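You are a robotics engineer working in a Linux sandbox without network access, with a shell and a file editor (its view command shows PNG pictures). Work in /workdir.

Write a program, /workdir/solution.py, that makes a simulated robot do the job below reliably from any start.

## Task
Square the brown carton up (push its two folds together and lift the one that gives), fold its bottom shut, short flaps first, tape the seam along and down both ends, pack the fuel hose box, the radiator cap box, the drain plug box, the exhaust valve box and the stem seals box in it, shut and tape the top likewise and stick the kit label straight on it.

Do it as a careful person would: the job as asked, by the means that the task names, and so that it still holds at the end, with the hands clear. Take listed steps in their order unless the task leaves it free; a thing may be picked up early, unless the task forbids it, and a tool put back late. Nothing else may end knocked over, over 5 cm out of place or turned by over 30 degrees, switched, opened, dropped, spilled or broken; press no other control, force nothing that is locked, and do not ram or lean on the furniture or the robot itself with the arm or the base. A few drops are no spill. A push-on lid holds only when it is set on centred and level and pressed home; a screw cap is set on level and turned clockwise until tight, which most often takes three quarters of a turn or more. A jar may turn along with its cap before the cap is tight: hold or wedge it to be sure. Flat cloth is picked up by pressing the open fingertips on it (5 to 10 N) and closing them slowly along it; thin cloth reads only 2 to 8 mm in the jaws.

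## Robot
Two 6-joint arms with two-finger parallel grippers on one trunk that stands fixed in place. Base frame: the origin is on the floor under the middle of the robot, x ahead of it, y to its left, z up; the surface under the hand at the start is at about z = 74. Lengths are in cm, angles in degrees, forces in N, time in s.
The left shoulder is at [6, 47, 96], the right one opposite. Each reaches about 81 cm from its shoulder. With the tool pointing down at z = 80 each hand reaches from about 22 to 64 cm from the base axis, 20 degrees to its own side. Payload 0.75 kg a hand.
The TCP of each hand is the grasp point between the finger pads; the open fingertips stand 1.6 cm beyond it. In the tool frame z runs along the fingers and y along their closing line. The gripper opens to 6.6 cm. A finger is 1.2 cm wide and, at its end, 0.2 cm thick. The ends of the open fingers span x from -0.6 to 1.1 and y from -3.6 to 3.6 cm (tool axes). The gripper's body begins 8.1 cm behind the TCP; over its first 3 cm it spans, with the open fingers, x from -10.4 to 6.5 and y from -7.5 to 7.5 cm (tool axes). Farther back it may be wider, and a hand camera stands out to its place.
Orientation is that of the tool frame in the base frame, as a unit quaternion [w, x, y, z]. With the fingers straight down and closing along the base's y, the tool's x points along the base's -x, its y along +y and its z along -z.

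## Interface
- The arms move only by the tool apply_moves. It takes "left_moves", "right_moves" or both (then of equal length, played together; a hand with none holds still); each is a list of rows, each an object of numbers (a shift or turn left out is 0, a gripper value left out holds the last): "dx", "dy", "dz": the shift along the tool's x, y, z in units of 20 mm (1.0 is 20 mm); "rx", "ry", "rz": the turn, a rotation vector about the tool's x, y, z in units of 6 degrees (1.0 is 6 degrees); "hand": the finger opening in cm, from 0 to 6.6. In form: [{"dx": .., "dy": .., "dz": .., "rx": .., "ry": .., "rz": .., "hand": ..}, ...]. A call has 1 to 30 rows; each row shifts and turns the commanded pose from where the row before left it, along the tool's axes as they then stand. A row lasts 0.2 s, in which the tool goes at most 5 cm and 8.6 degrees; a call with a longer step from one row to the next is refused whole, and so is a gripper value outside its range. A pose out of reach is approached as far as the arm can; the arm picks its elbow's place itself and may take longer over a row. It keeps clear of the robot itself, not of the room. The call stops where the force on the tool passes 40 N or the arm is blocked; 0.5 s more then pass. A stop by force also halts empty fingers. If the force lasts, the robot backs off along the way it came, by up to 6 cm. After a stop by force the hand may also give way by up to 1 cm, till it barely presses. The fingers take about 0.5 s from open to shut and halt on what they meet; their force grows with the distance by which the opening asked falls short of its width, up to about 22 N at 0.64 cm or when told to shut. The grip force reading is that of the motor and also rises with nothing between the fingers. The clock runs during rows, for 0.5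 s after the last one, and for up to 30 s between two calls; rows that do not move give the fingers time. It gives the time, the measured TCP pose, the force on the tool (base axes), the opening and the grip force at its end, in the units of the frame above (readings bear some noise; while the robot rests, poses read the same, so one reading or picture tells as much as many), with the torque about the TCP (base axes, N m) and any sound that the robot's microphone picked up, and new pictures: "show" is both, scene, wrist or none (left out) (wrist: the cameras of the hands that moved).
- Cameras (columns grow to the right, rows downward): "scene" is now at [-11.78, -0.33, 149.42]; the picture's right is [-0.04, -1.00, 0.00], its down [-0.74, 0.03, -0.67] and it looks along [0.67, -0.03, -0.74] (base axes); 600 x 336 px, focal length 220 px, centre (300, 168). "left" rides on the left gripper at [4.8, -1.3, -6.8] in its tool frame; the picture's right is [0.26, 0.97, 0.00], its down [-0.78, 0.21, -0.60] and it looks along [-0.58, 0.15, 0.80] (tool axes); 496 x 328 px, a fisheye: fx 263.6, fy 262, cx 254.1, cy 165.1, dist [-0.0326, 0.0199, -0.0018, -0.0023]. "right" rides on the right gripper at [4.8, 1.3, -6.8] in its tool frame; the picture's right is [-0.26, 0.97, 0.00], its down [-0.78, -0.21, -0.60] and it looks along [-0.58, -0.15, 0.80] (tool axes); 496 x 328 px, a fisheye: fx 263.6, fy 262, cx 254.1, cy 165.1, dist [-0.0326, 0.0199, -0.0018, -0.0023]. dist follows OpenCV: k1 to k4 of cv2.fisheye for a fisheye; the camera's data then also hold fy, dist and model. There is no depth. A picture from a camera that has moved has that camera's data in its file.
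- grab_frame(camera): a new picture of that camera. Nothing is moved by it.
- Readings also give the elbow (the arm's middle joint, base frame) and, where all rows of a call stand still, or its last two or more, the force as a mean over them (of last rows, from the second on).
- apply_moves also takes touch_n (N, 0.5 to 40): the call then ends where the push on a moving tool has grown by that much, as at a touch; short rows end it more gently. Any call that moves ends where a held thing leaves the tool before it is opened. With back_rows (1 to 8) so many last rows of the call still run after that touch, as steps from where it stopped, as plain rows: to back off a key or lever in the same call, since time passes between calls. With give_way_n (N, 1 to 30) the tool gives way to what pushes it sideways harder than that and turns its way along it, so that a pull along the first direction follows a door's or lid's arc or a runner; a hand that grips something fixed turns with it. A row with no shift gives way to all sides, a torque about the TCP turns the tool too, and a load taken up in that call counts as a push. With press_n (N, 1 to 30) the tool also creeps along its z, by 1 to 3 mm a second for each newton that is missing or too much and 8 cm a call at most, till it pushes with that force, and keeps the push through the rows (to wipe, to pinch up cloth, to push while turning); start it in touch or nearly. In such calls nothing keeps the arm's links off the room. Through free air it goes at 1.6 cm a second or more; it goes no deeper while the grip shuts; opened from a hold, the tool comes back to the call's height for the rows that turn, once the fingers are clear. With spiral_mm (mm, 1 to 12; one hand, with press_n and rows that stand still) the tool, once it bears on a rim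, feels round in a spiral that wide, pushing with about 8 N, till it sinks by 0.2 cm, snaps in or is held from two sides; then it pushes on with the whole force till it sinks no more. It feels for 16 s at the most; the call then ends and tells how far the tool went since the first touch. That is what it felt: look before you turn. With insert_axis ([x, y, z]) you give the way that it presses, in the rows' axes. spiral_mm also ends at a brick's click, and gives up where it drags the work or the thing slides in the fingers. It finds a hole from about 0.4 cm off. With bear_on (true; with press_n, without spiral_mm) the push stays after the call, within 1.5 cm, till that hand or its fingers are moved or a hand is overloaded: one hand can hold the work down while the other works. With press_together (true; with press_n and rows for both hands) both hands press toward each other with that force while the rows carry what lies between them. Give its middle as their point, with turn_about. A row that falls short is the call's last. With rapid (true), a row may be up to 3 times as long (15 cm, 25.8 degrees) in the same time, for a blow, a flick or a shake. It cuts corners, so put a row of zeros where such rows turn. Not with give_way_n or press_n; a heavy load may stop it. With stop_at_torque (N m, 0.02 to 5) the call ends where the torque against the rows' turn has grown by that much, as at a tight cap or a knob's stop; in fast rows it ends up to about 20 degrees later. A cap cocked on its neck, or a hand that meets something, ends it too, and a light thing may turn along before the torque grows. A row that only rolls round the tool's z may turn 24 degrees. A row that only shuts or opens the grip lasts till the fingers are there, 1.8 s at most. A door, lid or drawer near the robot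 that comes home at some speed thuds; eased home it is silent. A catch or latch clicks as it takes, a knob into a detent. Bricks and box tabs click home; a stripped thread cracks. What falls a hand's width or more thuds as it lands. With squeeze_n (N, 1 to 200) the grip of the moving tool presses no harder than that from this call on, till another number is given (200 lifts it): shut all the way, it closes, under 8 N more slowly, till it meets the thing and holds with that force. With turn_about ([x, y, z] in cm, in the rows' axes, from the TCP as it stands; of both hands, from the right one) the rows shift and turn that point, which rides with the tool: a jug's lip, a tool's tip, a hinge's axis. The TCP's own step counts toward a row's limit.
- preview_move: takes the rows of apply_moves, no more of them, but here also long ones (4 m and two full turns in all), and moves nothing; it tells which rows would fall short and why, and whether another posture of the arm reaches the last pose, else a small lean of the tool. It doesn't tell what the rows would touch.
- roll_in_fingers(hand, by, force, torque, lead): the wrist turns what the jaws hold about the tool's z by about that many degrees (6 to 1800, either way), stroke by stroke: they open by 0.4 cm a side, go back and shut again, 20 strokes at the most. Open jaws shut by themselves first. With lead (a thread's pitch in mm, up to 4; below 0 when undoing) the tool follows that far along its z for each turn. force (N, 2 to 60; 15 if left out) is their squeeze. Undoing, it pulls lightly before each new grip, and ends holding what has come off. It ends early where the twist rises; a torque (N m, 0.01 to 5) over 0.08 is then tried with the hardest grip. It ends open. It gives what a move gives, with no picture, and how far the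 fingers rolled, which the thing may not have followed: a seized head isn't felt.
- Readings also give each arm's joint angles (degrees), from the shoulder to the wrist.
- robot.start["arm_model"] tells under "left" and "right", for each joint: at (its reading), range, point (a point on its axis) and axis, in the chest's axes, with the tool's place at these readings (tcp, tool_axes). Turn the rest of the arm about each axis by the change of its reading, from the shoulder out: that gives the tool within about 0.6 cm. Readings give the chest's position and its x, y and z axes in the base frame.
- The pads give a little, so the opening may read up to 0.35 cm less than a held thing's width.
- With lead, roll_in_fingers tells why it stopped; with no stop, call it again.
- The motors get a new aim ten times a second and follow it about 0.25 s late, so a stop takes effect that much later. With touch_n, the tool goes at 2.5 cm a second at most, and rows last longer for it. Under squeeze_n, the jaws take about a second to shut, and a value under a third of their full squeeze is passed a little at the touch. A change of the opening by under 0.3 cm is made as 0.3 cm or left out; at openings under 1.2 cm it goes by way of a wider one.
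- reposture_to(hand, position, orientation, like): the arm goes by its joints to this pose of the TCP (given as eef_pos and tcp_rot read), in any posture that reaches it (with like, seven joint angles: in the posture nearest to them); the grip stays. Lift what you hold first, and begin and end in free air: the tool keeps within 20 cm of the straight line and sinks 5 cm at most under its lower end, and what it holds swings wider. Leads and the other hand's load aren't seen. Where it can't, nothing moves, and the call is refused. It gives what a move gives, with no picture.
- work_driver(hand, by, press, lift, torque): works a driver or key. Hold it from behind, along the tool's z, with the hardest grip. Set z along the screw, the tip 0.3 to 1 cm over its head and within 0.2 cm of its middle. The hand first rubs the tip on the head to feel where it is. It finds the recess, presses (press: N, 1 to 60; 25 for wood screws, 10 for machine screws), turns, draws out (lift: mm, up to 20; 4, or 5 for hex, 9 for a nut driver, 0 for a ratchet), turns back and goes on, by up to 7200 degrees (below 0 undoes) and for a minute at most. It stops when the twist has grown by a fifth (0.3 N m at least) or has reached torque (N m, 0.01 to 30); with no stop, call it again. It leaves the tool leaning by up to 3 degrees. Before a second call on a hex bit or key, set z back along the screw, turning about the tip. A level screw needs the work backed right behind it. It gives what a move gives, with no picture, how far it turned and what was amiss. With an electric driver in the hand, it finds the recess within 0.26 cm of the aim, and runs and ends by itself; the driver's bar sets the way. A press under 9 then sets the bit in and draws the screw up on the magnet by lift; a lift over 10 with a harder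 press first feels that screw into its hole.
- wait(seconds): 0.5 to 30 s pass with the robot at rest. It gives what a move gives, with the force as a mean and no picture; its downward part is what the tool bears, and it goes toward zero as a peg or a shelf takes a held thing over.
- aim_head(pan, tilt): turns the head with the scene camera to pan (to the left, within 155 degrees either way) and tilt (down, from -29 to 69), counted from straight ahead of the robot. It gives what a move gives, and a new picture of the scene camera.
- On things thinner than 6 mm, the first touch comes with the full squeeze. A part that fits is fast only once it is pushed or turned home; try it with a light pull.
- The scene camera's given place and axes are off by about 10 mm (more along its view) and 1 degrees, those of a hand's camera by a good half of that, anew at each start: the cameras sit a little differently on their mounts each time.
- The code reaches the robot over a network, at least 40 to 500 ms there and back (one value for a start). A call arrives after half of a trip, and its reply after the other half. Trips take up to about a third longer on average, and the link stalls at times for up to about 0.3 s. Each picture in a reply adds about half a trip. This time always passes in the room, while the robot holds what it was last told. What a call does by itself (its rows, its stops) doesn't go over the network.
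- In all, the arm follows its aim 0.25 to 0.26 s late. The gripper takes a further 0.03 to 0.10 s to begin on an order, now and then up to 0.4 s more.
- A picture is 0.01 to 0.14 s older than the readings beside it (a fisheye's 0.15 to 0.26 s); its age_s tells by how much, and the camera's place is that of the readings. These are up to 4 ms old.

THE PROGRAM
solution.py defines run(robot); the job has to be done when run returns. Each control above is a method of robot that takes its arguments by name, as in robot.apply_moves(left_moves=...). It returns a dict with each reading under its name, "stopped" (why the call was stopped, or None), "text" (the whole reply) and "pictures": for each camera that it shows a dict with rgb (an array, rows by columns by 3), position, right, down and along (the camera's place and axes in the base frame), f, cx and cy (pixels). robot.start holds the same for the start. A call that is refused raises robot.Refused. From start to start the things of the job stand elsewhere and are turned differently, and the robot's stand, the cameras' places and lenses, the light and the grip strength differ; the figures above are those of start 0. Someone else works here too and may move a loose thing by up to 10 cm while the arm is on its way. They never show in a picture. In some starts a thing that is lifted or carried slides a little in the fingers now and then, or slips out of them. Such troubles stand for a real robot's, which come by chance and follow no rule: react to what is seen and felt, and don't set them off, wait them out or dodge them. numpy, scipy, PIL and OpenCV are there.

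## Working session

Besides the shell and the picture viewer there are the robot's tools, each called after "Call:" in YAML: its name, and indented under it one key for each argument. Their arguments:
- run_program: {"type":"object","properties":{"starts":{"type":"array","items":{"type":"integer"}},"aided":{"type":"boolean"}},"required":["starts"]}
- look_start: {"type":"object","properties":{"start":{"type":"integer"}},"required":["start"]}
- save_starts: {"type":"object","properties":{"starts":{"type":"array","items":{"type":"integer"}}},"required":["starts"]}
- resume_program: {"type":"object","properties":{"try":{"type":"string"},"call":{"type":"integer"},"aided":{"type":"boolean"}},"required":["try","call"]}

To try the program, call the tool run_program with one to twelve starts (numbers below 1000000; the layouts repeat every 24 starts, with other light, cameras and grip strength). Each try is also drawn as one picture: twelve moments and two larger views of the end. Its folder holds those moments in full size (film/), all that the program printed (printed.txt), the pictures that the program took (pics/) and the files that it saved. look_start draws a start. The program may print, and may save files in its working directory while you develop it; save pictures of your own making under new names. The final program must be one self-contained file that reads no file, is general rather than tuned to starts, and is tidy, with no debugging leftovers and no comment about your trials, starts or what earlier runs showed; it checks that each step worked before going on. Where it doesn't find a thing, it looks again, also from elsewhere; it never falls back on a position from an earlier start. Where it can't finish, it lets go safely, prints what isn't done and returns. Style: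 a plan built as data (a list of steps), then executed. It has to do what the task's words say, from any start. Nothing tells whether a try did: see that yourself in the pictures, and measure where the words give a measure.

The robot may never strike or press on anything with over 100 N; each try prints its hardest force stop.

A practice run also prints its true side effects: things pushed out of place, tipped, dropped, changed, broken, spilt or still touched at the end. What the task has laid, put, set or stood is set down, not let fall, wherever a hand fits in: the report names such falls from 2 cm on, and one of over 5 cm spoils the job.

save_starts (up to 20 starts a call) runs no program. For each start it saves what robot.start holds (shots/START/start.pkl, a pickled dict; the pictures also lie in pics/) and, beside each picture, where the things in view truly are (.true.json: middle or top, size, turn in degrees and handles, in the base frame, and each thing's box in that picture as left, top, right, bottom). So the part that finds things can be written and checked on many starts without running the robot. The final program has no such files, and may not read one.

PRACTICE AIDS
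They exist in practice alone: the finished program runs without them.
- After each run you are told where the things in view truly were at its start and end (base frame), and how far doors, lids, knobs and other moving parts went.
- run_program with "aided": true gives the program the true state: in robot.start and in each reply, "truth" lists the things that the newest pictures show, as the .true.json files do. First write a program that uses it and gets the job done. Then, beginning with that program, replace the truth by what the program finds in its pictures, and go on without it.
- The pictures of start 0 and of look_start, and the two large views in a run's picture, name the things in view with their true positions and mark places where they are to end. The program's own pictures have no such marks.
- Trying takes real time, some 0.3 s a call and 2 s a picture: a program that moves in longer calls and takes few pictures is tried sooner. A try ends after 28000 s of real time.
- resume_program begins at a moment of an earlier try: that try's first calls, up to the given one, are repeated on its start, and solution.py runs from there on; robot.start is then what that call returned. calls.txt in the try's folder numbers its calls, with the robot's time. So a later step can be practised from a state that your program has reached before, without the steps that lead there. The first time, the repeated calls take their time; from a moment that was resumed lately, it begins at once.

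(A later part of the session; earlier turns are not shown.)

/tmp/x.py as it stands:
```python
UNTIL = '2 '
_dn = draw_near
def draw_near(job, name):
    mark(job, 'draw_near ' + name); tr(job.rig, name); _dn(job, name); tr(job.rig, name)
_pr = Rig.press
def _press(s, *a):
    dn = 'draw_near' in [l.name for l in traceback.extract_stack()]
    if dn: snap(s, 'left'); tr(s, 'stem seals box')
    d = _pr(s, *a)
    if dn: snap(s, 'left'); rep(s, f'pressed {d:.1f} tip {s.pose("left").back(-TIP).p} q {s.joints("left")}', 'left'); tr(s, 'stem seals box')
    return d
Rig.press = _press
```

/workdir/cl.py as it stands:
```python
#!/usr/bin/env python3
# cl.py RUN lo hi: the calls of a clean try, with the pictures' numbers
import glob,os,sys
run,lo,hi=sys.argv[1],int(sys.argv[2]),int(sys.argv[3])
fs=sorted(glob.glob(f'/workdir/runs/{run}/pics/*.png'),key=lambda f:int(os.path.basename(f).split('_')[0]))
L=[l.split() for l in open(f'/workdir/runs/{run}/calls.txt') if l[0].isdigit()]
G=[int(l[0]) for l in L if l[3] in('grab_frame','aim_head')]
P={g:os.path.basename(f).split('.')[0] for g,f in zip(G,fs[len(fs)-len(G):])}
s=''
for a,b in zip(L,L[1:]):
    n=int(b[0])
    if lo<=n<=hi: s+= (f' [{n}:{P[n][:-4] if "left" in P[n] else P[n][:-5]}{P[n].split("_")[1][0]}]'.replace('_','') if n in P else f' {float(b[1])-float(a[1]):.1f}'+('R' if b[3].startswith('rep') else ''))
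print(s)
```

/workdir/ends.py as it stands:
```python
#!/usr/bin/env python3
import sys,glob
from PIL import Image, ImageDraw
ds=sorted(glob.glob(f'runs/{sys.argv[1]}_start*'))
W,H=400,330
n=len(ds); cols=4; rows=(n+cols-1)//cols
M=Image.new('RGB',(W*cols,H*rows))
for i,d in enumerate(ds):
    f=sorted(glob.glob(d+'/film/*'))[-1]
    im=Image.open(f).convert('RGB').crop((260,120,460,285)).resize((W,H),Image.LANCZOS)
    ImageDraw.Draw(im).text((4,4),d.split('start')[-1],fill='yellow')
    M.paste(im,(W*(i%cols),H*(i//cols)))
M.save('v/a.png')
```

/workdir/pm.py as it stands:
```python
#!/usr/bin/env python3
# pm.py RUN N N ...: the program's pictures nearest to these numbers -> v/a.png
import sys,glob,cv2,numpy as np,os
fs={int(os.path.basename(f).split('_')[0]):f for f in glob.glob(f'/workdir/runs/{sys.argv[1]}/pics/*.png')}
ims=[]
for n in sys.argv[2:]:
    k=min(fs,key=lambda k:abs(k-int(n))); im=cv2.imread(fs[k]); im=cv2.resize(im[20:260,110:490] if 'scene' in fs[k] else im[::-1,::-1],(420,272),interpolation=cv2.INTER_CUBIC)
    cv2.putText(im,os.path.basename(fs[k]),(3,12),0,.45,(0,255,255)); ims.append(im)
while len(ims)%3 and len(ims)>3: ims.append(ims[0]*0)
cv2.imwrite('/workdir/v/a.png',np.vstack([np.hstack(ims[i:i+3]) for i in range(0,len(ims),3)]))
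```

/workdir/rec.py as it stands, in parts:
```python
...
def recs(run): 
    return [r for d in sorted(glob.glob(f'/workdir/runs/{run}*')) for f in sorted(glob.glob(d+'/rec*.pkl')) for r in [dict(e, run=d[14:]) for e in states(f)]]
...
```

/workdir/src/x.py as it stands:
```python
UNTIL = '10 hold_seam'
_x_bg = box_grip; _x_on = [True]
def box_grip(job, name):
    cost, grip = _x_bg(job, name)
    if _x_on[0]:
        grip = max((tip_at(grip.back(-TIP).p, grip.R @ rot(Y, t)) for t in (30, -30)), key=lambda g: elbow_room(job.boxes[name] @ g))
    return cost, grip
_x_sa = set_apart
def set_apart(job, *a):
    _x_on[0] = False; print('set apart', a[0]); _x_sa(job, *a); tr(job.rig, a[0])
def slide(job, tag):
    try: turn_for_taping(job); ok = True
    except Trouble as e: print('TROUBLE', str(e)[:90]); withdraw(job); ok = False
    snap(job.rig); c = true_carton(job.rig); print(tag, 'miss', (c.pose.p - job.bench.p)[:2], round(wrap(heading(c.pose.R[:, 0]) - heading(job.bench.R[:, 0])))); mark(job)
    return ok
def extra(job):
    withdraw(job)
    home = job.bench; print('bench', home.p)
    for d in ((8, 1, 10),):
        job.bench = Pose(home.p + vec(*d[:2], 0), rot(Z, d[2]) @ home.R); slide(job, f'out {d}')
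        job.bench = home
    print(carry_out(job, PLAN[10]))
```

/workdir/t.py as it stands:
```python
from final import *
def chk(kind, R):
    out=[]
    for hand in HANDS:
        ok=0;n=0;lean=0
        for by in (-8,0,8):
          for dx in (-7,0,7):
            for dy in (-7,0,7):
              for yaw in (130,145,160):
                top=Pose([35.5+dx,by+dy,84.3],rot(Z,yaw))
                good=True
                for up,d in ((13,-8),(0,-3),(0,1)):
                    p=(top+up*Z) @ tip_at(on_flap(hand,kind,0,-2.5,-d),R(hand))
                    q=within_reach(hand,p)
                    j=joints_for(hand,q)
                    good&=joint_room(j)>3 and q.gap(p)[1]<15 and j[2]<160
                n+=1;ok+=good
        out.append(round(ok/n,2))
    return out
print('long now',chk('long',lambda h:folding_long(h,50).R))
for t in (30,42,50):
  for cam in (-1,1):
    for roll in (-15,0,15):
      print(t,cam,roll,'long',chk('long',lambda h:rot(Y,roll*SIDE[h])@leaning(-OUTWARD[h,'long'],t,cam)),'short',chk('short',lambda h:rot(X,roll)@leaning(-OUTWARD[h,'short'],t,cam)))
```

```bash
cd /workdir && cut -c1-160 runs/169_start6024/printed.txt | uniq
```

```text
resumed 0.07999999999999474 (352, 24) ../162_start6024/state3.pkl
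   EYE box exhaust v [ 1.1  0.1 -0.  -0.3] 
set apart exhaust valve box
     T: p [34.1 -3.2 79.2] yaw 138 tilt 0 sq 88 B[r90 b90] T[r-32 b-30] | exhaust  [29.0, 60.2, 75.4] -90.0 0
   EYE box exhaust v [ 0.9  0.  -0.   0.1] 
     T: p [34.1 -3.2 79.2] yaw 138 tilt 0 sq 88 B[r90 b90] T[r-32 b-30] EYE [ 0.9  0.1  0.   0.6 -0.7  0.  -1.4  2.9  0. ] 
@385 t860 6 pack exhaust valve box
   EYE box fuel hose [ 1.   0.1 -0.  -0.4] 
     T: p [34.1 -3.2 79.2] yaw 138 tilt 0 sq 88 B[r90 b90] T[r-32 b-30] EYE [ 0.9  0.1  0.   0.6 -0.8  0.  -1.4  2.8  0. ] 
   EYE box fuel hose [ 1.  -0.1  0.2  0.2] 
@403 t900 7 pack fuel hose box
   EYE box radiator  [ 1.   0.1 -0.1 -0. ] 
     T: p [34.1 -3.2 79.2] yaw 138 tilt 0 sq 88 B[r90 b90] T[r-32 b-30] EYE [ 0.9  0.1  0.   0.6 -0.8  0.  -1.5  2.5  0. ] 
   EYE box radiator  [0.8 0.1 0.1 0.5] 
@421 t936 8 pack radiator cap box
   EYE box stem seal [ 0.8  0.1 -0.1  0.7] 
     T: p [33.8 -3.  79.2] yaw 137 tilt 0 sq 88 B[r90 b90] T[r-32 b-30] EYE [ 0.9  0.1  0.   0.8 -1.   0.  -1.   2.7  0. ] 
   EYE box stem seal [ 0.9 -0.1  0.3  0.1] 
@440 t981 9 pack stem seals box
     T: p [33.8 -3.  79.2] yaw 137 tilt 0 sq 88 B[] T[f-28 r-32 b-30 l-31] EYE [ 0.9  0.1  0.   0.6 -1.  -2.3 -0.9  2.8  1.8] 
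     T: p [33.8 -3.  79.2] yaw 137 tilt 0 sq 88 B[r90 l90] T[f-28 r-32 b-30 l-31] EYE [ 0.9  0.1  0.   0.7 -1.1 -2.  -0.6  2.9  1.9] 
     T: p [34.6 -8.1 79.2] yaw 140 tilt 0 sq 88 B[r90 l90] T[f-28 r-24 b-30 l-23] 
@450 t999 10 turn_for_taping
     T: p [34.6 -8.1 79.2] yaw 140 tilt 0 sq 88 B[r90 l90] T[f-28 r-24 l-23] EYE [ 0.9  0.1  0.   0.5 -0.7 -1.1 -1.8  0.  -0.7] 
     T: p [34.4 -8.  79.2] yaw 140 tilt 0 sq 88 B[r90 l90] T[f-28 r88 b-30 l53] 
@459 t1022 10 fold_short_flaps
     T: p [34.4 -8.1 79.2] yaw 140 tilt 0 sq 88 B[b90 l90] T[f-28 r90 b90 l95] 
     T: p [34.4 -8.1 79.2] yaw 140 tilt 0 sq 88 B[f90 b90] T[f90 r90 b90 l90] 
@469 t1055 10 fold_long_top_flaps
     T: p [34.4 -8.1 79.2] yaw 140 tilt 0 sq 88 B[] T[f52 r89 b53 l89] 
bench [35.5 -8.  74. ]
     T: p [34.4 -8.1 79.2] yaw 140 tilt 0 sq 88 B[] T[f52 r89 b53 l89] 
     T: p [34.4 -8.  79.2] yaw 140 tilt 0 sq 88 B[f90 r90 b90] T[f52 r89 b53 l89] 
     T: p [38.  -4.  79.2] yaw 150 tilt 0 sq 88 B[] T[f52 r89 b53 l89] 
     T: p [38.  -4.  79.2] yaw 150 tilt 0 sq 88 B[r90 l90] T[f52 r89 b53 l89] EYE [ 1.  -0.   0.   0.1 -0.7 -2.9 -1.8  1.1  6.1] 
     T: p [42.7 -7.2 79.2] yaw 147 tilt 0 sq 88 B[b90] T[f52 r89 b53 l89] 
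out (8, 1, 10) miss [-0.8 -0.2] -3
@499 t1132 
     T: p [42.7 -7.2 79.2] yaw 147 tilt 0 sq 88 B[b90] T[f52 r89 b53 l89] 
     T: p [42.8 -7.2 79.2] yaw 147 tilt 0 sq 88 B[f90 b90 l90] T[f52 r89 b53 l89] 
     T: p [ 39.6 -11.7  79.2] yaw 140 tilt 0 sq 88 B[] T[f52 r89 b53 l89] 
     T: p [ 39.6 -11.7  79.2] yaw 140 tilt 0 sq 88 B[r90 l90] T[f52 r89 b53 l89] 
     T: p [35.  -8.2 79.2] yaw 137 tilt 0 sq 88 B[r90] T[f52 r89 b53] 
     T: p [35.  -8.2 79.2] yaw 137 tilt 0 sq 88 B[f90 b90] T[f90 r90 b90 l90] EYE [ 0.9  0.   0.   0.  -0.6 -2.8  0.  -1.2  0. ] 
     T: p [35.  -8.2 79.2] yaw 137 tilt 0 sq 88 B[f90 b90 l90] T[f90 b90 l90] 
  gun at [-18.6  -2.2   4.8] eye [-0.7 -1.2 -0.4] hold [ 3.5 18.2 -0.3] 37 [0.4 9.6] 
  tape r [-13.7   0.4  -6.3] e[ 0.2 -0.2] ln-25 c[-0.7  1. ] lag 1.4 Sr|rr
  gun at [-11.2   0.7   3.5] eye [-1.3 -1.  -0.2] hold [ 3.2 18.2 -0.4] 37 [0.5 9.8] 
  tape r [-9.9  0.3  1.5] e[-0.4 -0.2] ln5 c[-0.1  0.8] lag 1.5 |rrrr [-2.4  0.3  1.4] e[-0.6 -0.2] ln4 c[-0.1  1.3] lag 1.4 |rrr| [-0.8  0.2  1.5] e[-0.8 -0.5]
  tape r [13.6  0.4 -1.5] e[0.5 1.2] ln53 c[0.4 1.3] lag 0.9 r [13.6 -0.6 -2.2] e[0.3 0.7] ln52 c[0.4 1.3] lag 0.9 |rSr
     T: p [34.8 -9.6 79.2] yaw 139 tilt 0 sq 88 B[] T[f90 r90 b90 l90] 
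True
DONE
END call 650                                                                                                                                                    
```

```bash
cd /workdir && grep -n -B4 -A6 "!! stop" runs/162_start6024/printed.txt | cut -c1-190 | head -60; grep -n "!!" runs/169_start6024/printed.txt
```

```text
64-     T: p [34.3 -3.5 79.2] yaw 138 tilt 0 sq 88 B[l90] T[f-28 b-30] 
65-     T: p [34.1 -3.2 79.2] yaw 138 tilt 0 sq 88 B[] T[f-28 r-32 b-30 l-32] EYE [ 0.9  0.1  0.   0.7 -0.7 -3.1  0.3  2.5  2.1] 
66-@317 t707 4 spread_flaps short
67-   EYE box drain plu [ 0.8  0.1 -0.1 -0.2] 
68:   !! stop at call 321 row 4 (left hand): the force on the tool passed its limit at 58 
69-TROUBLE pack:1862 take_box:1205 a move was stopped: stopped in row 4 (left hand): the force on the tool passed its limit at 58 N (the readings
70-     T: p [34.1 -3.2 79.2] yaw 138 tilt 0 sq 88 B[] T[f-28 r-32 b-30 l-32] EYE [ 0.9  0.1  0.   0.6 -0.6 -3.1 -0.8  2.9  2.1] 
71-@334 t746 withdrawn
72-   EYE box drain plu [ 0.8  0.2 -0.1  0.3] 
73-     T: p [34.1 -3.2 79.2] yaw 138 tilt 0 sq 88 B[r90 b90] T[r-32 b-30] EYE [ 0.9  0.1  0.   0.6 -0.6  0.  -1.3  2.9  0. ] 
74-   EYE box drain plu [ 0.9 -0.1  0.1 -0.2] 
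```

```bash
cd /workdir && sed -n 1,16p runs/162_start6024/printed.txt | cut -c1-170; sed -n 316,324p runs/162_start6024/calls.txt | cut -c1-260; sed -n 1203,1207p final.py; cat at.py
```

```text
judge 'Eyes' object has no attribute 'match'
     T: p [28.7 -5.2 74.7] yaw 94 tilt 90 sq 2 B[] T[] EYE [ 0.9 -0.  -0.1  0.1 -0.   0.   0.   0.  -0. ] 
   EYE label  [ 0.8 -0.2  0.  -0.4] 
@41 t88 0 survey
   EYE box drain plu [ 1.  -0.1 -0.1 -0.1] 
   EYE box radiator  [ 1.   0.1 -0.1 -0.1] 
   EYE box stem seal [ 1.   0.  -0.   0.1] 
   EYE box exhaust v [ 1.1 -0.  -0.1 -0.3] 
   EYE box exhaust v [ 0.9 -0.  -0.   0.7] 
@102 t236 1 make_room
     T: p [28.7 -5.2 74.7] yaw 94 tilt 90 sq 2 B[] T[] EYE [ 0.9 -0.1 -0.1  0.  -0.   0.   0.   0.  -0. ] 
     T: p [28.7 -5.2 74.7] yaw 94 tilt 90 sq 2 B[] T[] 
     T: p [45.   3.7 74.7] yaw 90 tilt 90 sq 2 B[] T[] 
@110 t252 2 slide_flat
     T: p [45.   3.7 74.7] yaw 90 tilt 90 sq 2 B[] T[] 
     T: p [45.   3.7 74.7] yaw 90 tilt 90 sq 2 B[] T[] 
316 707.0 s apply_moves
317 707.3 s grab_frame
318 715.4 s apply_moves
319 715.7 s grab_frame
320 717.5 s apply_moves
321 719.3 s apply_moves
322 720.4 s reposture_to
323 721.4 s reposture_to
324 722.4 s reposture_to
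            draw_near(job, name)
        elif hover(job, name, job.boxes[name] @ grip):
            at = job.boxes[name] @ grip
            rig.move({'left': at.back(3.5)}, speed=8)
            rig.move({'left': at}, speed=5)
#!/usr/bin/env python3
# at.py RUN:CALL:cam[:step] ...: the recorded picture of that camera at or before a call (step -1: the one before, 1: the next)
from rec import *
ims=[]
for a in sys.argv[1:]:
    run,call,cam,*st=a.split(':'); cam={'s':'scene','l':'left','r':'right'}[cam]
    R=[r for r in recs(run) if cam in r['pics'] and r['run']==run]; i=max(i for i,r in enumerate(R) if r['n']<=int(call))+int(st[0] if st else 0); r=R[i]; im=r['pics'][cam]['rgb']
    im=cv2.resize(im[40:260,140:460] if cam=='scene' else im[::-1,::-1],(400,275),interpolation=cv2.INTER_CUBIC); cv2.putText(im,f'{run[4:]} {r["n"]} {r["kind"]}',(3,12),0,.4,(255,255,0)); ims.append(im)
sheet(ims,min(3,len(ims)))
```

```bash
cd /workdir && ./at.py 162_start6024:319:l 162_start6024:319:l:1 162_start6024:334:s; python3 - <<'E'
from rec import *
for r in recs('162_start6024'):
    if 315<=r['n']<=342:
        t=r['truth'].get('drain plug box')
        print(r['n'],r['kind'],t and (t['centre'],t['yaw']),r['reply']['left_eef_pos'],r['reply']['left_joint angles'])
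E
```

```text
long now [np.float64(0.96), np.float64(0.89)]
30 -1 -15 long [np.float64(0.72), np.float64(1.0)] short [np.float64(0.99), np.float64(0.68)]
30 -1 0 long [np.float64(0.89), np.float64(1.0)] short [np.float64(0.99), np.float64(0.48)]
30 -1 15 long [np.float64(0.96), np.float64(0.99)] short [np.float64(0.96), np.float64(0.3)]
30 1 -15 long [np.float64(0.72), np.float64(0.86)] short [np.float64(0.98), np.float64(0.68)]
30 1 0 long [np.float64(0.89), np.float64(0.86)] short [np.float64(0.96), np.float64(0.48)]
30 1 15 long [np.float64(0.96), np.float64(0.84)] short [np.float64(0.89), np.float64(0.3)]
42 -1 -15 long [np.float64(0.74), np.float64(0.86)] short [np.float64(0.98), np.float64(0.6)]
42 -1 0 long [np.float64(0.85), np.float64(0.93)] short [np.float64(0.94), np.float64(0.47)]
42 -1 15 long [np.float64(0.95), np.float64(0.84)] short [np.float64(0.72), np.float64(0.3)]
42 1 -15 long [np.float64(0.74), np.float64(0.86)] short [np.float64(0.98), np.float64(0.6)]
42 1 0 long [np.float64(0.85), np.float64(0.9)] short [np.float64(0.95), np.float64(0.47)]
42 1 15 long [np.float64(0.95), np.float64(0.85)] short [np.float64(0.81), np.float64(0.3)]
50 -1 -15 long [np.float64(0.75), np.float64(0.73)] short [np.float64(0.96), np.float64(0.56)]
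50 -1 0 long [np.float64(0.84), np.float64(0.75)] short [np.float64(0.83), np.float64(0.46)]
long now [np.float64(0.96), np.float64(0.89)]
30 -1 -15 long [np.float64(0.72), np.float64(1.0)] short [np.float64(0.99), np.float64(0.68)]
30 -1 0 long [np.float64(0.89), np.float64(1.0)] short [np.float64(0.99), np.float64(0.48)]
30 -1 15 long [np.float64(0.96), np.float64(0.99)] short [np.float64(0.96), np.float64(0.3)]
30 1 -15 long [np.float64(0.72), np.float64(0.86)] short [np.float64(0.98), np.float64(0.68)]
30 1 0 long [np.float64(0.89), np.float64(0.86)] short [np.float64(0.96), np.float64(0.48)]
30 1 15 long [np.float64(0.96), np.float64(0.84)] short [np.float64(0.89), np.float64(0.3)]
42 -1 -15 long [np.float64(0.74), np.float64(0.86)] short [np.float64(0.98), np.float64(0.6)]
42 -1 0 long [np.float64(0.85), np.float64(0.93)] short [np.float64(0.94), np.float64(0.47)]
42 -1 15 long [np.float64(0.95), np.float64(0.84)] short [np.float64(0.72), np.float64(0.3)]
42 1 -15 long [np.float64(0.74), np.float64(0.86)] short [np.float64(0.98), np.float64(0.6)]
42 1 0 long [np.float64(0.85), np.float64(0.9)] short [np.float64(0.95), np.float64(0.47)]
42 1 15 long [np.float64(0.95), np.float64(0.85)] short [np.float64(0.81), np.float64(0.3)]
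50 -1 -15 long [np.float64(0.75), np.float64(0.73)] short [np.float64(0.96), np.float64(0.56)]
50 -1 0 long [np.float64(0.84), np.float64(0.75)] short [np.float64(0.83), np.float64(0.46)]Traceback (most recent call last):
  File "/workdir/./at.py", line 3, in <module>
    from rec import *
  File "/workdir/rec.py", line 1, in <module>
    from t import *
  File "/workdir/t.py", line 24, in <module>
    print(t,cam,roll,'long',chk('long',lambda h:rot(Y,roll*SIDE[h])@leaning(-OUTWARD[h,'long'],t,cam)),'short',chk('short',lambda h:rot(X,roll)@leaning(-OUTWARD[h,'short'],t,cam)))
                                                                                                               ~~~^^^^^^^^^^^^^^^^^^^^^^^^^^^^^^^^^^^^^^^^^^^^^^^^^^^^^^^^^^^^^^^^^
  File "/workdir/t.py", line 14, in chk
    q=within_reach(hand,p)
  File "/workdir/final.py", line 211, in within_reach
    if np.linalg.norm(leant.back(WRIST_TO_TCP).p - SHOULDER[hand]) < 59.5 and joints_for(hand, leant)[1] < 66:
                                                                              ~~~~~~~~~~~~~~~~~~~~~~~^^^
TypeError: 'NoneType' object is not subscriptable
Traceback (most recent call last):
  File "<stdin>", line 1, in <module>
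  File "/workdir/rec.py", line 1, in <module>
    from t import *
  File "/workdir/t.py", line 24, in <module>
    print(t,cam,roll,'long',chk('long',lambda h:rot(Y,roll*SIDE[h])@leaning(-OUTWARD[h,'long'],t,cam)),'short',chk('short',lambda h:rot(X,roll)@leaning(-OUTWARD[h,'short'],t,cam)))
                                                                                                               ~~~^^^^^^^^^^^^^^^^^^^^^^^^^^^^^^^^^^^^^^^^^^^^^^^^^^^^^^^^^^^^^^^^^
  File "/workdir/t.py", line 14, in chk
    q=within_reach(hand,p)
  File "/workdir/final.py", line 211, in within_reach
    if np.linalg.norm(leant.back(WRIST_TO_TCP).p - SHOULDER[hand]) < 59.5 and joints_for(hand, leant)[1] < 66:
                                                                              ~~~~~~~~~~~~~~~~~~~~~~~^^^
TypeError: 'NoneType' object is not subscriptable
```

View /workdir/v/a.png

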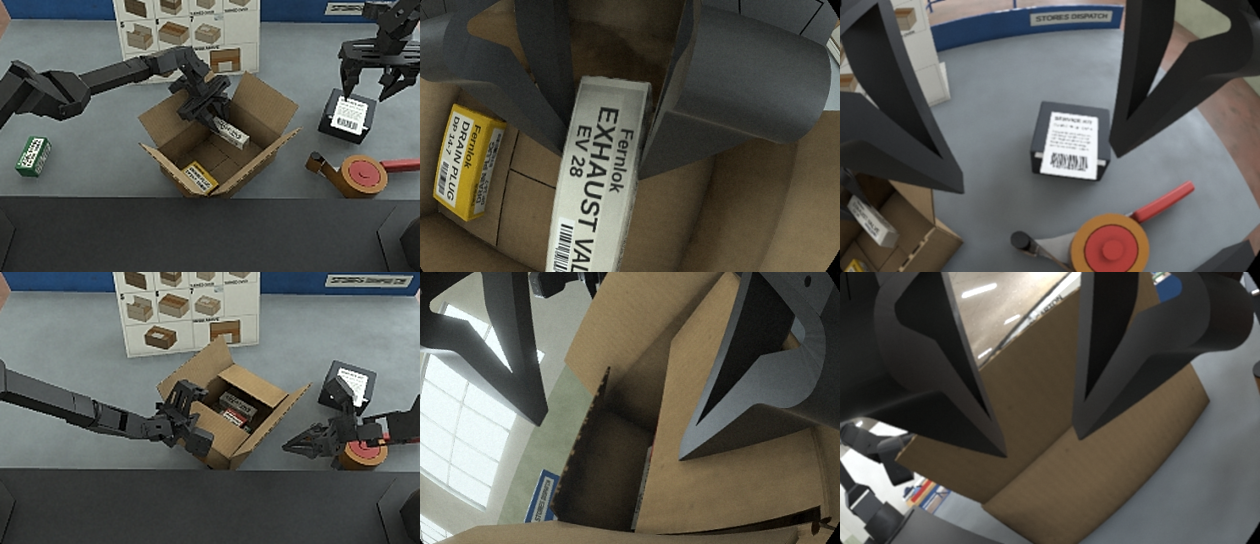

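```bash
cd /workdir && ls -la __pycache__ 2>/dev/null | head; find . -name "t.py" -o -name "t.cpython*" | head; cat rec.py; grep -l "from t import" *.py; grep -n "import" ends.py cl.py pm.py dry.py; grep -rn "def sheet" --include=*.py . | grep -v runs/ | head
```

```text
./t.py
from t import *
picklable()
def recs(run): 
    return [r for d in sorted(glob.glob(f'/workdir/runs/{run}*')) for f in sorted(glob.glob(d+'/rec*.pkl')) for r in [dict(e, run=d[14:]) for e in states(f)]]
def sheet(ims, cols, fn='/workdir/v/a.png'):
    h,w=ims[0].shape[:2]; W=np.zeros((h*((len(ims)+cols-1)//cols), w*cols,3),np.uint8)
    for i,im in enumerate(ims): W[i//cols*h:(i//cols+1)*h, i%cols*w:(i%cols+1)*w]=im if im.ndim==3 else im[...,None]
    cv2.imwrite(fn,W[:,:,::-1])
def given(p): return Pose(p['position'], frame(p['along'], x=p['right']))
def draw(view, blocks, stuff=None, s=2, im=None, col=(0,255,255)):
    if im is None: im=cv2.resize(np.clip(view.rgb*150,0,255).astype(np.uint8),None,fx=s,fy=s,interpolation=cv2.INTER_CUBIC)
    o=Outline(view, blocks); ok=np.ones(len(o.pixels),bool)
    if stuff and len(ok): off,cl=o.edges(stuff,1); ok=(abs(off)<1.2)&(cl>0.2)
    for p,k in zip(o.pixels,ok):
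        u,v=((p+.5)*s).astype(int)
        if 0<=u<im.shape[1]-1 and 0<=v<im.shape[0]-1: im[v:v+2,u:u+2]=col if k else (255,0,0)
    return im
class Replay:
    """Eyes on recorded pictures."""
    def __init__(s): s.robot=s; s.zero={h:np.zeros(6) for h in HANDS}; s.eyes=RealEyes(s)
    def use(s,r): s.r=r; s.reply=r['reply']; return s.eyes
    def grab_frame(s,camera): return {'pictures':s.r['pics']}
    correction,joints,pose,opening=Rig.correction,Rig.joints,Rig.pose,Rig.opening
def old_replay(run):
    R=[r for r in recs(run) if r['run']==run]; g=Replay(); e=g.eyes
    fn=f'v/cal_{run}.pkl'
    if not os.path.exists(fn):
        sid={'081_start6':'082_start6','081_start2':'082_start2'}.get(run); p=[r for r in R if r['kind']=='survey'][0]; c=true_carton(p['truth'])
        if sid:
            Q=[r for r in recs(sid) if r['run']==sid]; p=Q[0]['pics']['scene']
            e.calibrate([('scene',None,View(p,given(p)))]+[(h,np.delete(r['reply'][h+'_joint angles'],2),View(r['pics'][h],given(r['pics'][h]))) for r in Q[1::3] for h in [r['arg'][0]]])
        else:
            v=g.use(p).view(); rgb=v.at(grid((30,60),(-35,50),TABLE,2)); e.grey['scene']=np.median(rgb[np.ptp(rgb,axis=1)<.17*rgb.max(1)],0); v=e.view(); P=v.pose
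            e.mount['scene']=nudge(fit([v],lambda x:c.blocks(),[1,1,1.5,1,1,1],CARDBOARD,(8,5,3,2,1,1),lambda x:[P@nudge(x)])[0]); e.grey['left']=e.grey['right']=vec(135,135,135)
        pickle.dump((e.grey,e.mount,g.zero),open(fn,'wb'))
    e.grey,e.mount,g.zero=pickle.load(open(fn,'rb')); return g,R
def crop(im,uv,w,h):
    u,v=np.clip(np.array(uv,int)-(w//2,h//2),0,(im.shape[1]-w,im.shape[0]-h)); return im[v:v+h,u:u+w]
def replay(run):
    R=[r for r in recs(run) if r['run']==run]; g=Replay(); e=g.eyes
    cal=[r for r in R if r['kind']=='calibrate'] or [next(states(sorted(f for f in glob.glob(f'/workdir/runs/*_{run.split("_")[1]}/rec*.pkl') if f[14:]<run and next(states(f))['kind']=='calibrate')[-1]))]
    _,e.grey,e.mount,g.zero,e.table=cal[-1]['args']; return g,R
def names(*a): return sorted(os.path.basename(d) for x in a for d in glob.glob(f'/workdir/runs/{x}'+('' if 'start' in x else '*')))
dry.py
lay3.py
rec.py
tk.py
tl2.py
ends.py:2:import sys,glob
ends.py:3:from PIL import Image, ImageDraw
cl.py:3:import glob,os,sys
pm.py:3:import sys,glob,cv2,numpy as np,os
dry.py:3:from t import *
dry.py:4:import t,io,contextlib
./rec.py:5:def sheet(ims, cols, fn='/workdir/v/a.png'):
```

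```bash
cd /workdir && cat b.sh dry.py | cut -c1-220; cat > t.py <<'E'
exec(open('/workdir/solution.py').read())
E
./at.py 162_start6024:319:l 162_start6024:319:l:1 162_start6024:334:s; python3 - <<'E'
from rec import *
for r in recs('162_start6024'):
    if 315<=r['n']<=342:
        t=r['truth'].get('drain plug box')
        print(r['n'],r['kind'],t and (t['centre'],t['yaw']),r['reply']['left_eef_pos'],r['reply']['left_joint angles'])
E
```

```text
#!/bin/bash
# the debug build; `cp final.py solution.py` is the clean one
cd /workdir; cat final.py src/eyes_true.py src/dbg.py src/x.py > solution.py; python3 -c "import ast;ast.parse(open('/workdir/solution.py').read())"
#!/usr/bin/env python3
# dry.py RUN CALL: kinematic dry run of solution.py from a mark; the eyes return what is expected
from t import *
import t,io,contextlib
ns=t.ns; picklable()
def dry(run,call=None):
    E=list(states(run+'/state3.pkl')); e=[e for e in E if e[1]==call][-1] if call else E[0]
    job=pickle.loads(e[4])
    if job.bench is None: return
    job.bench=choose_bench(job.gun,job.label); job.tapings=0; job.has_label=False; rig=job.rig; job.outcomes=[]; job.gun_home=job.gun
    class Fake:
        Refused=ValueError
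        def __init__(s): s.P=dict(rig.sent); s.q={h:joints_for(h,s.P[h]) for h in HANDS}; s.w={h:2.0 for h in HANDS}; s.room=(99,); s.start=s.r(); s.t=0
        def r(s):
            d={'clock':0,'stopped':None,'text':'heard: '+'rip, '*12}
            for h in HANDS:
                q=joints_for(h,s.P[h],s.q[h]); s.q[h]=s.q[h] if q is None else q
                P=(pose_for(h,s.q[h]+rig.zero[h])@pose_for(h,s.q[h]).inv()).inv()@rig.aim[h]; x,y,z,w=Rotation.from_matrix(P.R).as_quat()
                d.update({h+'_eef_pos':P.p,h+'_tcp_rot':[w,x,y,z],h+'_joint angles':np.insert(s.q[h],2,0),h+'_force':[0,0,0],h+'_torque':[0,0,0],h+'_gripper_width':s.w[h]})
            return d
        def apply_moves(s,**k):
            at=[f'{l.name}:{l.lineno}' for l in traceback.extract_stack() if l.filename=='solution.py' and l.name not in('call','move','_traced','_traced2','grip','approach','press','roll')][-1]
            s.sum=vars(s).get('sum',0)+sum(abs(v)*(1+i%7) for h in HANDS for i,r in enumerate(k.get(h+'_moves',[])) for v in r.values())
            s.t+=0.8+0.2*len(k.get('left_moves') or k['right_moves'])
            for h in HANDS:
                for r in k.get(h+'_moves',[]):
                    s.P[h]=s.P[h]@Pose(2*vec(r['dx'],r['dy'],r['dz']),turn_matrix(6*vec(r['rx'],r['ry'],r['rz']))); q=joints_for(h,s.P[h],s.q[h]); s.q[h]=s.q[h] if q is None else q
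                    s.room=min(s.room,(round(joint_room(s.q[h])),h,at,s.q[h].round().tolist()))
            return s.r()
        def reposture_to(s,hand,position,orientation,like):
            w,x,y,z=orientation; s.P[hand]=Pose(position,Rotation.from_quat([x,y,z,w]).as_matrix()); s.q[hand]=np.delete(like,2); return s.r()
        def __getattr__(s,n): return lambda **k: s.r()
    Rig.lag=lambda s,h: vec(0,0.9*SIDE[h],0) if traceback.extract_stack()[-2].name=='break_open' and s.aim['left'].p[1]-s.aim['right'].p[1]<42 else s.pose(h).p-s.aim[h].p
    f=Fake(); rig.robot=Spy(f); rig.robot.job=job; job.taken_at=None; job.bare=set(TAPE_RUNS); job.bench.p[:2]=float(os.environ.get('BX',35.5)),float(os.environ.get('BY',job.bench.p[1])); ns['require']=lambda *a:0; ns['h
    class Blind:
        head=vec(-12,0,149); slid_carton=held_gun=near_gun=near_label=held_label=laid_label=lambda s,g,*a: g
        on_table=staticmethod(real.on_table)
        def carton(s,g,*a,**k): return g[0].varied(np.zeros(8))
        def box(s,n,g,*a): f.w['left']=BOXES[n][1]; s.n=n; return g
        def boxes(s,n,*a):
            if [l.name for l in traceback.extract_stack()][-7]=='draw_near': job.boxes[s.n]=Pose([50,20,job.boxes[s.n].p[2]])
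            return job.boxes
        def gun(s): return job.gun
        def label(s): return job.label
        def __getattr__(s,n): return lambda *a,**k: True
    spot=ns['free_spot']
    def fs(job,name,*a): job.boxes[name]=spot(job,name,*a); return job.boxes[name]
    ns['free_spot']=fs; job.eyes=Blind(); job.boxes={n:job.boxes.get(n) or Pose([40,50,76]) for n in (job.boxes if call else BOXES)}; step=e[2]; todo=[]
    while step<len(FLAT) and not FLAT[step][0].startswith(UNTIL): todo.append(FLAT[step][:1]+FLAT[step][2:]); step+=1
    try:
      for name,action,*args in todo:
        f.room=(99,)
        if name=='3 true_up': job.carton.square=80
        with contextlib.redirect_stdout(io.StringIO()): action(job,*args)
        if f.room[0]<5: print(name,*f.room)
      print('dry ok',run[-10:],round(f.t),round(f.sum,3),round(heading(job.bench.R[:,0])))
    except Trouble as x:
        print('DRY FAIL',run[-10:],name,x,[f'{l.name}:{l.lineno} {l.line[:70]}' for l in traceback.extract_tb(x.__traceback__) if l.filename=='solution.py' and l.name not in('move','_command','_traced','_traced2','in_ste
    ns['free_spot']=spot
for run in sorted(glob.glob(f'/workdir/runs/{sys.argv[1]}'+('' if 'start' in sys.argv[1] else '*'))): dry(run,*map(int,sys.argv[2:]))
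317 carton ([31.1, 60.0, 75.3], -90.0) [31.24, 32.26, 102.05] [29.6, -10.3, 0.0, 109.1, 1.0, 83.8, 30.9]
319 box ([31.1, 60.0, 75.3], -90.0) [31.62, 57.02, 85.52] [-22.0, 1.0, 0.0, 131.9, 1.2, 49.9, 67.7]
332 carton ([26.0, 57.8, 75.3], -92.0) [31.31, 32.28, 102.11] [29.5, -10.4, 0.0, 109.1, 1.1, 83.7, 30.8]
334 boxes ([26.0, 57.8, 75.3], -92.0) [21.58, 63.17, 102.0] [-46.9, -23.3, 0.0, 120.9, 1.0, 84.9, -15.8]
336 box ([26.0, 57.8, 75.3], -92.0) [26.39, 55.09, 85.63] [-22.3, -8.9, 0.0, 143.2, 1.0, 47.9, 67.7]
342 carton ([25.9, 57.7, 95.0], -92.0) [26.11, 57.4, 96.2] [-28.1, -20.2, 0.0, 129.9, 1.0, 72.7, 61.7]
```

View /workdir/v/a.png

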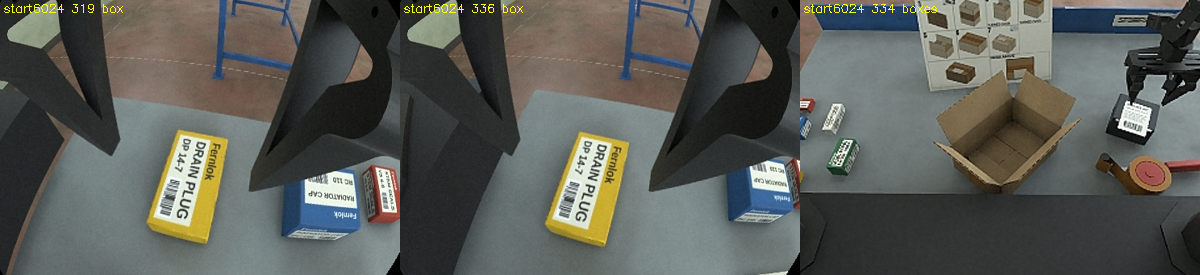

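```bash
cd /workdir && cat > t.py <<'E'
ns = {'__name__': 'solution'}
exec(compile(open('/workdir/solution.py').read(), 'solution.py', 'exec'), ns)
globals().update({k: v for k, v in ns.items() if not k.startswith('__')})
E
grep -H "passed its limit at" runs/1[0-6]*/printed.txt | grep -iv '!! stop' | sed -E 's/printed.txt://; s/a move was stopped: stopped in//; s/the force on the tool passed its limit//; s/\(the read.*//' | cut -c6-150; grep -n "speed=" final.py | cut -c1-140 | sed -n 8,200p
```

```text
102_start1/TROUBLE lay_gun_down:1293 lower:304 press:296  row 9 (right hand):  at 49 N 
112_start0/TROUBLE tape_near_end:1393 carry_gun:1303  row 4 (right hand):  at 40 N 
112_start1/TROUBLE tape_far_end:1375 carry_gun:1303  row 4 (right hand):  at 40 N 
118_start15/TROUBLE break_open:1117  row 6 (right hand):  at 47 N 
118_start15/TROUBLE break_open:1117  row 6 (right hand):  at 42 N 
118_start15/TROUBLE break_open:1117  row 6 (right hand):  at 43 N 
119_start15/TROUBLE lay_gun_down:1465 lower:338 press:330  row 10 (right hand):  at 48 N 
119_start15/TROUBLE withdraw:1726 lay_gun_down:1465 lower:338 press:330  row 10 (right hand):  at 40 N 
119_start15/TROUBLE withdraw:1726 lay_gun_down:1465 lower:338 press:330  row 10 (right hand):  at 40 N 
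123_start15/TROUBLE slide_flat:1140  row 3 (right hand):  at 40 N 
138_start5016/Trouble trying to make room for the carton:  row 4 (left hand):  at 40 N 
138_start5039/Trouble trying to square the carton up:  row 1 (left hand):  at 47 N 
138_start5063/Trouble trying to make room for the carton:  row 1 (left hand):  at 40 N 
154_start6012/Trouble trying to square the carton up:  row 6 (right hand):  at 40 N 
154_start6015/Trouble trying to square the carton up:  row 3 (right hand):  at 40 N 
154_start6023/Trouble trying to make room for the carton:  row 4 (left hand):  at 40 N 
156_start6015/TROUBLE slide_flat:1283 _x_move:2316  row 3 (right hand):  at 40 N 
161_start6024/Trouble trying to shut and tape its top:  row 5 (left hand):  at 40 N 
162_start6024/TROUBLE pack:1862 take_box:1205  row 4 (left hand):  at 58 N 
1050:        rig.swing_to(hand, READY[hand], PARKED[hand], speed=22, spin=40)
1132:    rig.move({'left': [above] + swing('left', above, PARKED['left'])}, speed=22, grip={'left': OPEN})
1166:        rig.move({'left': pull + [short_of_it + 4 * Z]}, speed=3)
1186:        rig.move({'left': at + (way - depth * Z)}, speed=6)
1206:            rig.move({'left': at.back(3.5)}, speed=8)
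1207:            rig.move({'left': at}, speed=5)
1210:            rig.move({'left': at + 6 * Z}, speed=10)
1266:            return rig.move(READY, speed=22)
1299:        rig.move(on_flat(job.site, -depth), speed=6, spin=15)
1338:        rig.move(hands(first, push), speed=8)
1343:                rig.move(hands(first, push), speed=4)
1344:        rig.move(through([hands(max(angle, first), push - ease) for angle, ease in OPENING]), speed=4)
1348:            rig.move(through([hands(angle, push - 2.3, (angle - 60) / 38 * nearer) for angle in (75, 88, 98)]), speed=5)
1351:        rig.move(through(stages), speed=10)
1380:    rig.move({'left': [grip(hinge, 0, 38) + vec(x, 0, 1.2) for x in (-2.4, 1.2)]}, speed=8)
1381:    rig.move({'left': grip(hinge, 0, 0).turned(ground.R[:, 1], 20, ground @ ((FLAP + DECK) * X))}, speed=8)
1386:    rig.move({'left': [grip(Pose([x, y, TABLE + z]), rise, rise) for x, z, rise in stages]}, speed=8, spin=25)
1411:    rig.move(grips(job.approach(lambda carton: grips(carton, 6))), speed=10)
1457:    rig.move(through([walls(top, depth) for top in straight(here, goal)]), speed=8, spin=25)
1474:        rig.move(through([flap_grips(top, -12) for top in straight(here, there)]), speed=8, spin=25)
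1511:    rig.move(through([hands(top, first, 1.8)] + [hands(top, angle) for angle in np.linspace(first, 100, 8)]), speed=8)
1531:    rig.move({hand: [top @ folding_short(hand, angle) for angle in angles] for hand in HANDS}, speed=8)
1532:    rig.move({hand: [top @ folding_short(hand, 125), top @ creasing_short(hand)] for hand in creasing}, speed=6)
1557:    rig.move({hand: [top @ folding_long(hand, angle) for angle in angles] for hand in hands}, speed=8)
1573:    rig.move({'left': [top @ holding_short(*at) for at in [(-1, 8), (4, 6), (4.5, 0.5), (4.5, -2.2)]]}, speed=8)
1591:    rig.move({'left': [top @ astride_seam(*at) for at in [(-1.8, 4.5), (-0.4, 2.5), (0, 0.5)]]}, speed=6)
1632:            rig.move({'right': [grip.back(5), grip]}, speed=6)
1636:                rig.move({'right': grip + 20 * Z}, speed=5)
1667:    job.rig.move({'right': way}, speed=7, spin=25)
1672:    job.rig.move({'left': job.rig.aim['left'] + shift * deck(job.carton).R[:, 0]}, speed=4)
1682:        rig.move({'left': [rig.aim['left'] + 6 * Z, *around, top @ beside + 3 * Z]}, speed=10, grip={'left': 3})
1689:    rig.move({'right': rolling(deck(job.carton), way[0] - 2 * inward, lean) @ job.hold}, speed=5, spin=25)
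1702:        rig.move(gun(way[0], -1.2), speed=5, spin=25)
1715:                rig.move(gun(start, depth + harder), speed=3)
1718:            rig.move(gun(start, depth + harder), speed=3)
1719:            rig.move(gun(end, depth + harder), speed=1.6)
1724:    rig.move(gun(way[-1], -1.5), speed=5)
1771:    rig.swing_to('right', grip + 20 * Z, grip + 8 * Z, speed=12, spin=25)
1777:    rig.move({'right': READY['right']}, speed=22)
1841:    rig.move({'left': [here @ (grip + -5 * Y), here @ grip]}, speed=5)
1852:    rig.move({'left': [pose + Z for pose in way] + way[-1:]}, speed=8, spin=25)
1880:        rig.move(through(stages), speed=8)
1899:    rig.move({'left': at + 3 * Z}, speed=10)
1905:    rig.move({'left': [at.back(4), over]}, speed=10)
1946:    rig.move({'right': PARKED['right']}, speed=22, grip={'right': OPEN})
1950:    rig.move({'right': job.label @ (label_grip(36) + vec(0, -4, 3))}, speed=6)
1954:    rig.move({'right': [label @ (label_grip(36) + vec(0, back, 0.3)) for back in (-4, -0.3)]}, speed=4)
1957:    rig.move({'right': over_feeder(label)}, speed=5)
1967:        rig.move({'right': aim @ (label_grip(25) + 3.5 * Z)}, speed=4)
1974:        rig.move({'right': aim @ (label_grip(25) + 7 * Z)}, speed=6)
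1975:    rig.move({'right': aim @ (label_grip(25) + 3.5 * Z)}, speed=4)
1981:    rig.move({'right': rig.aim['right'] + -4 * spot.R[:, 1]}, speed=3)
2032:        rig.move({'left': rig.aim['left'] + max(0, 98 - rig.aim['left'].p[2]) * Z}, speed=8)
```

```bash
cd /workdir && sed -i "1207s/speed=5/speed=2.5/; 1632s/speed=6/speed=3/" final.py && sed -n '1207p;1632p' final.py && : > src/x.py && ./b.sh && ./dry.py 131 2>&1 | tail -12 | cut -c1-200; awk 'length>120' final.py; cp final.py solution.py; cp final.py src_131/final_170.py; cmp final.py solution.py && echo clean
```

```text
            rig.move({'left': at}, speed=2.5)
            rig.move({'right': [grip.back(5), grip]}, speed=3)
3 true_up 2 left true_up:1433 [71.0, 23.0, 67.0, -8.0, 87.0, 173.0]
dry ok _start2027 1038 39283.772 148
3 true_up 4 left true_up:1433 [71.0, 18.0, 74.0, -8.0, 82.0, 171.0]
dry ok _start2030 1037 37630.46 148
3 true_up 2 left true_up:1433 [70.0, 13.0, 82.0, -11.0, 82.0, 173.0]
dry ok _start2056 1110 40939.051 150
3 true_up 2 left true_up:1433 [70.0, 20.0, 71.0, -7.0, 85.0, 173.0]
dry ok _start2063 1091 41167.455 148
clean
```

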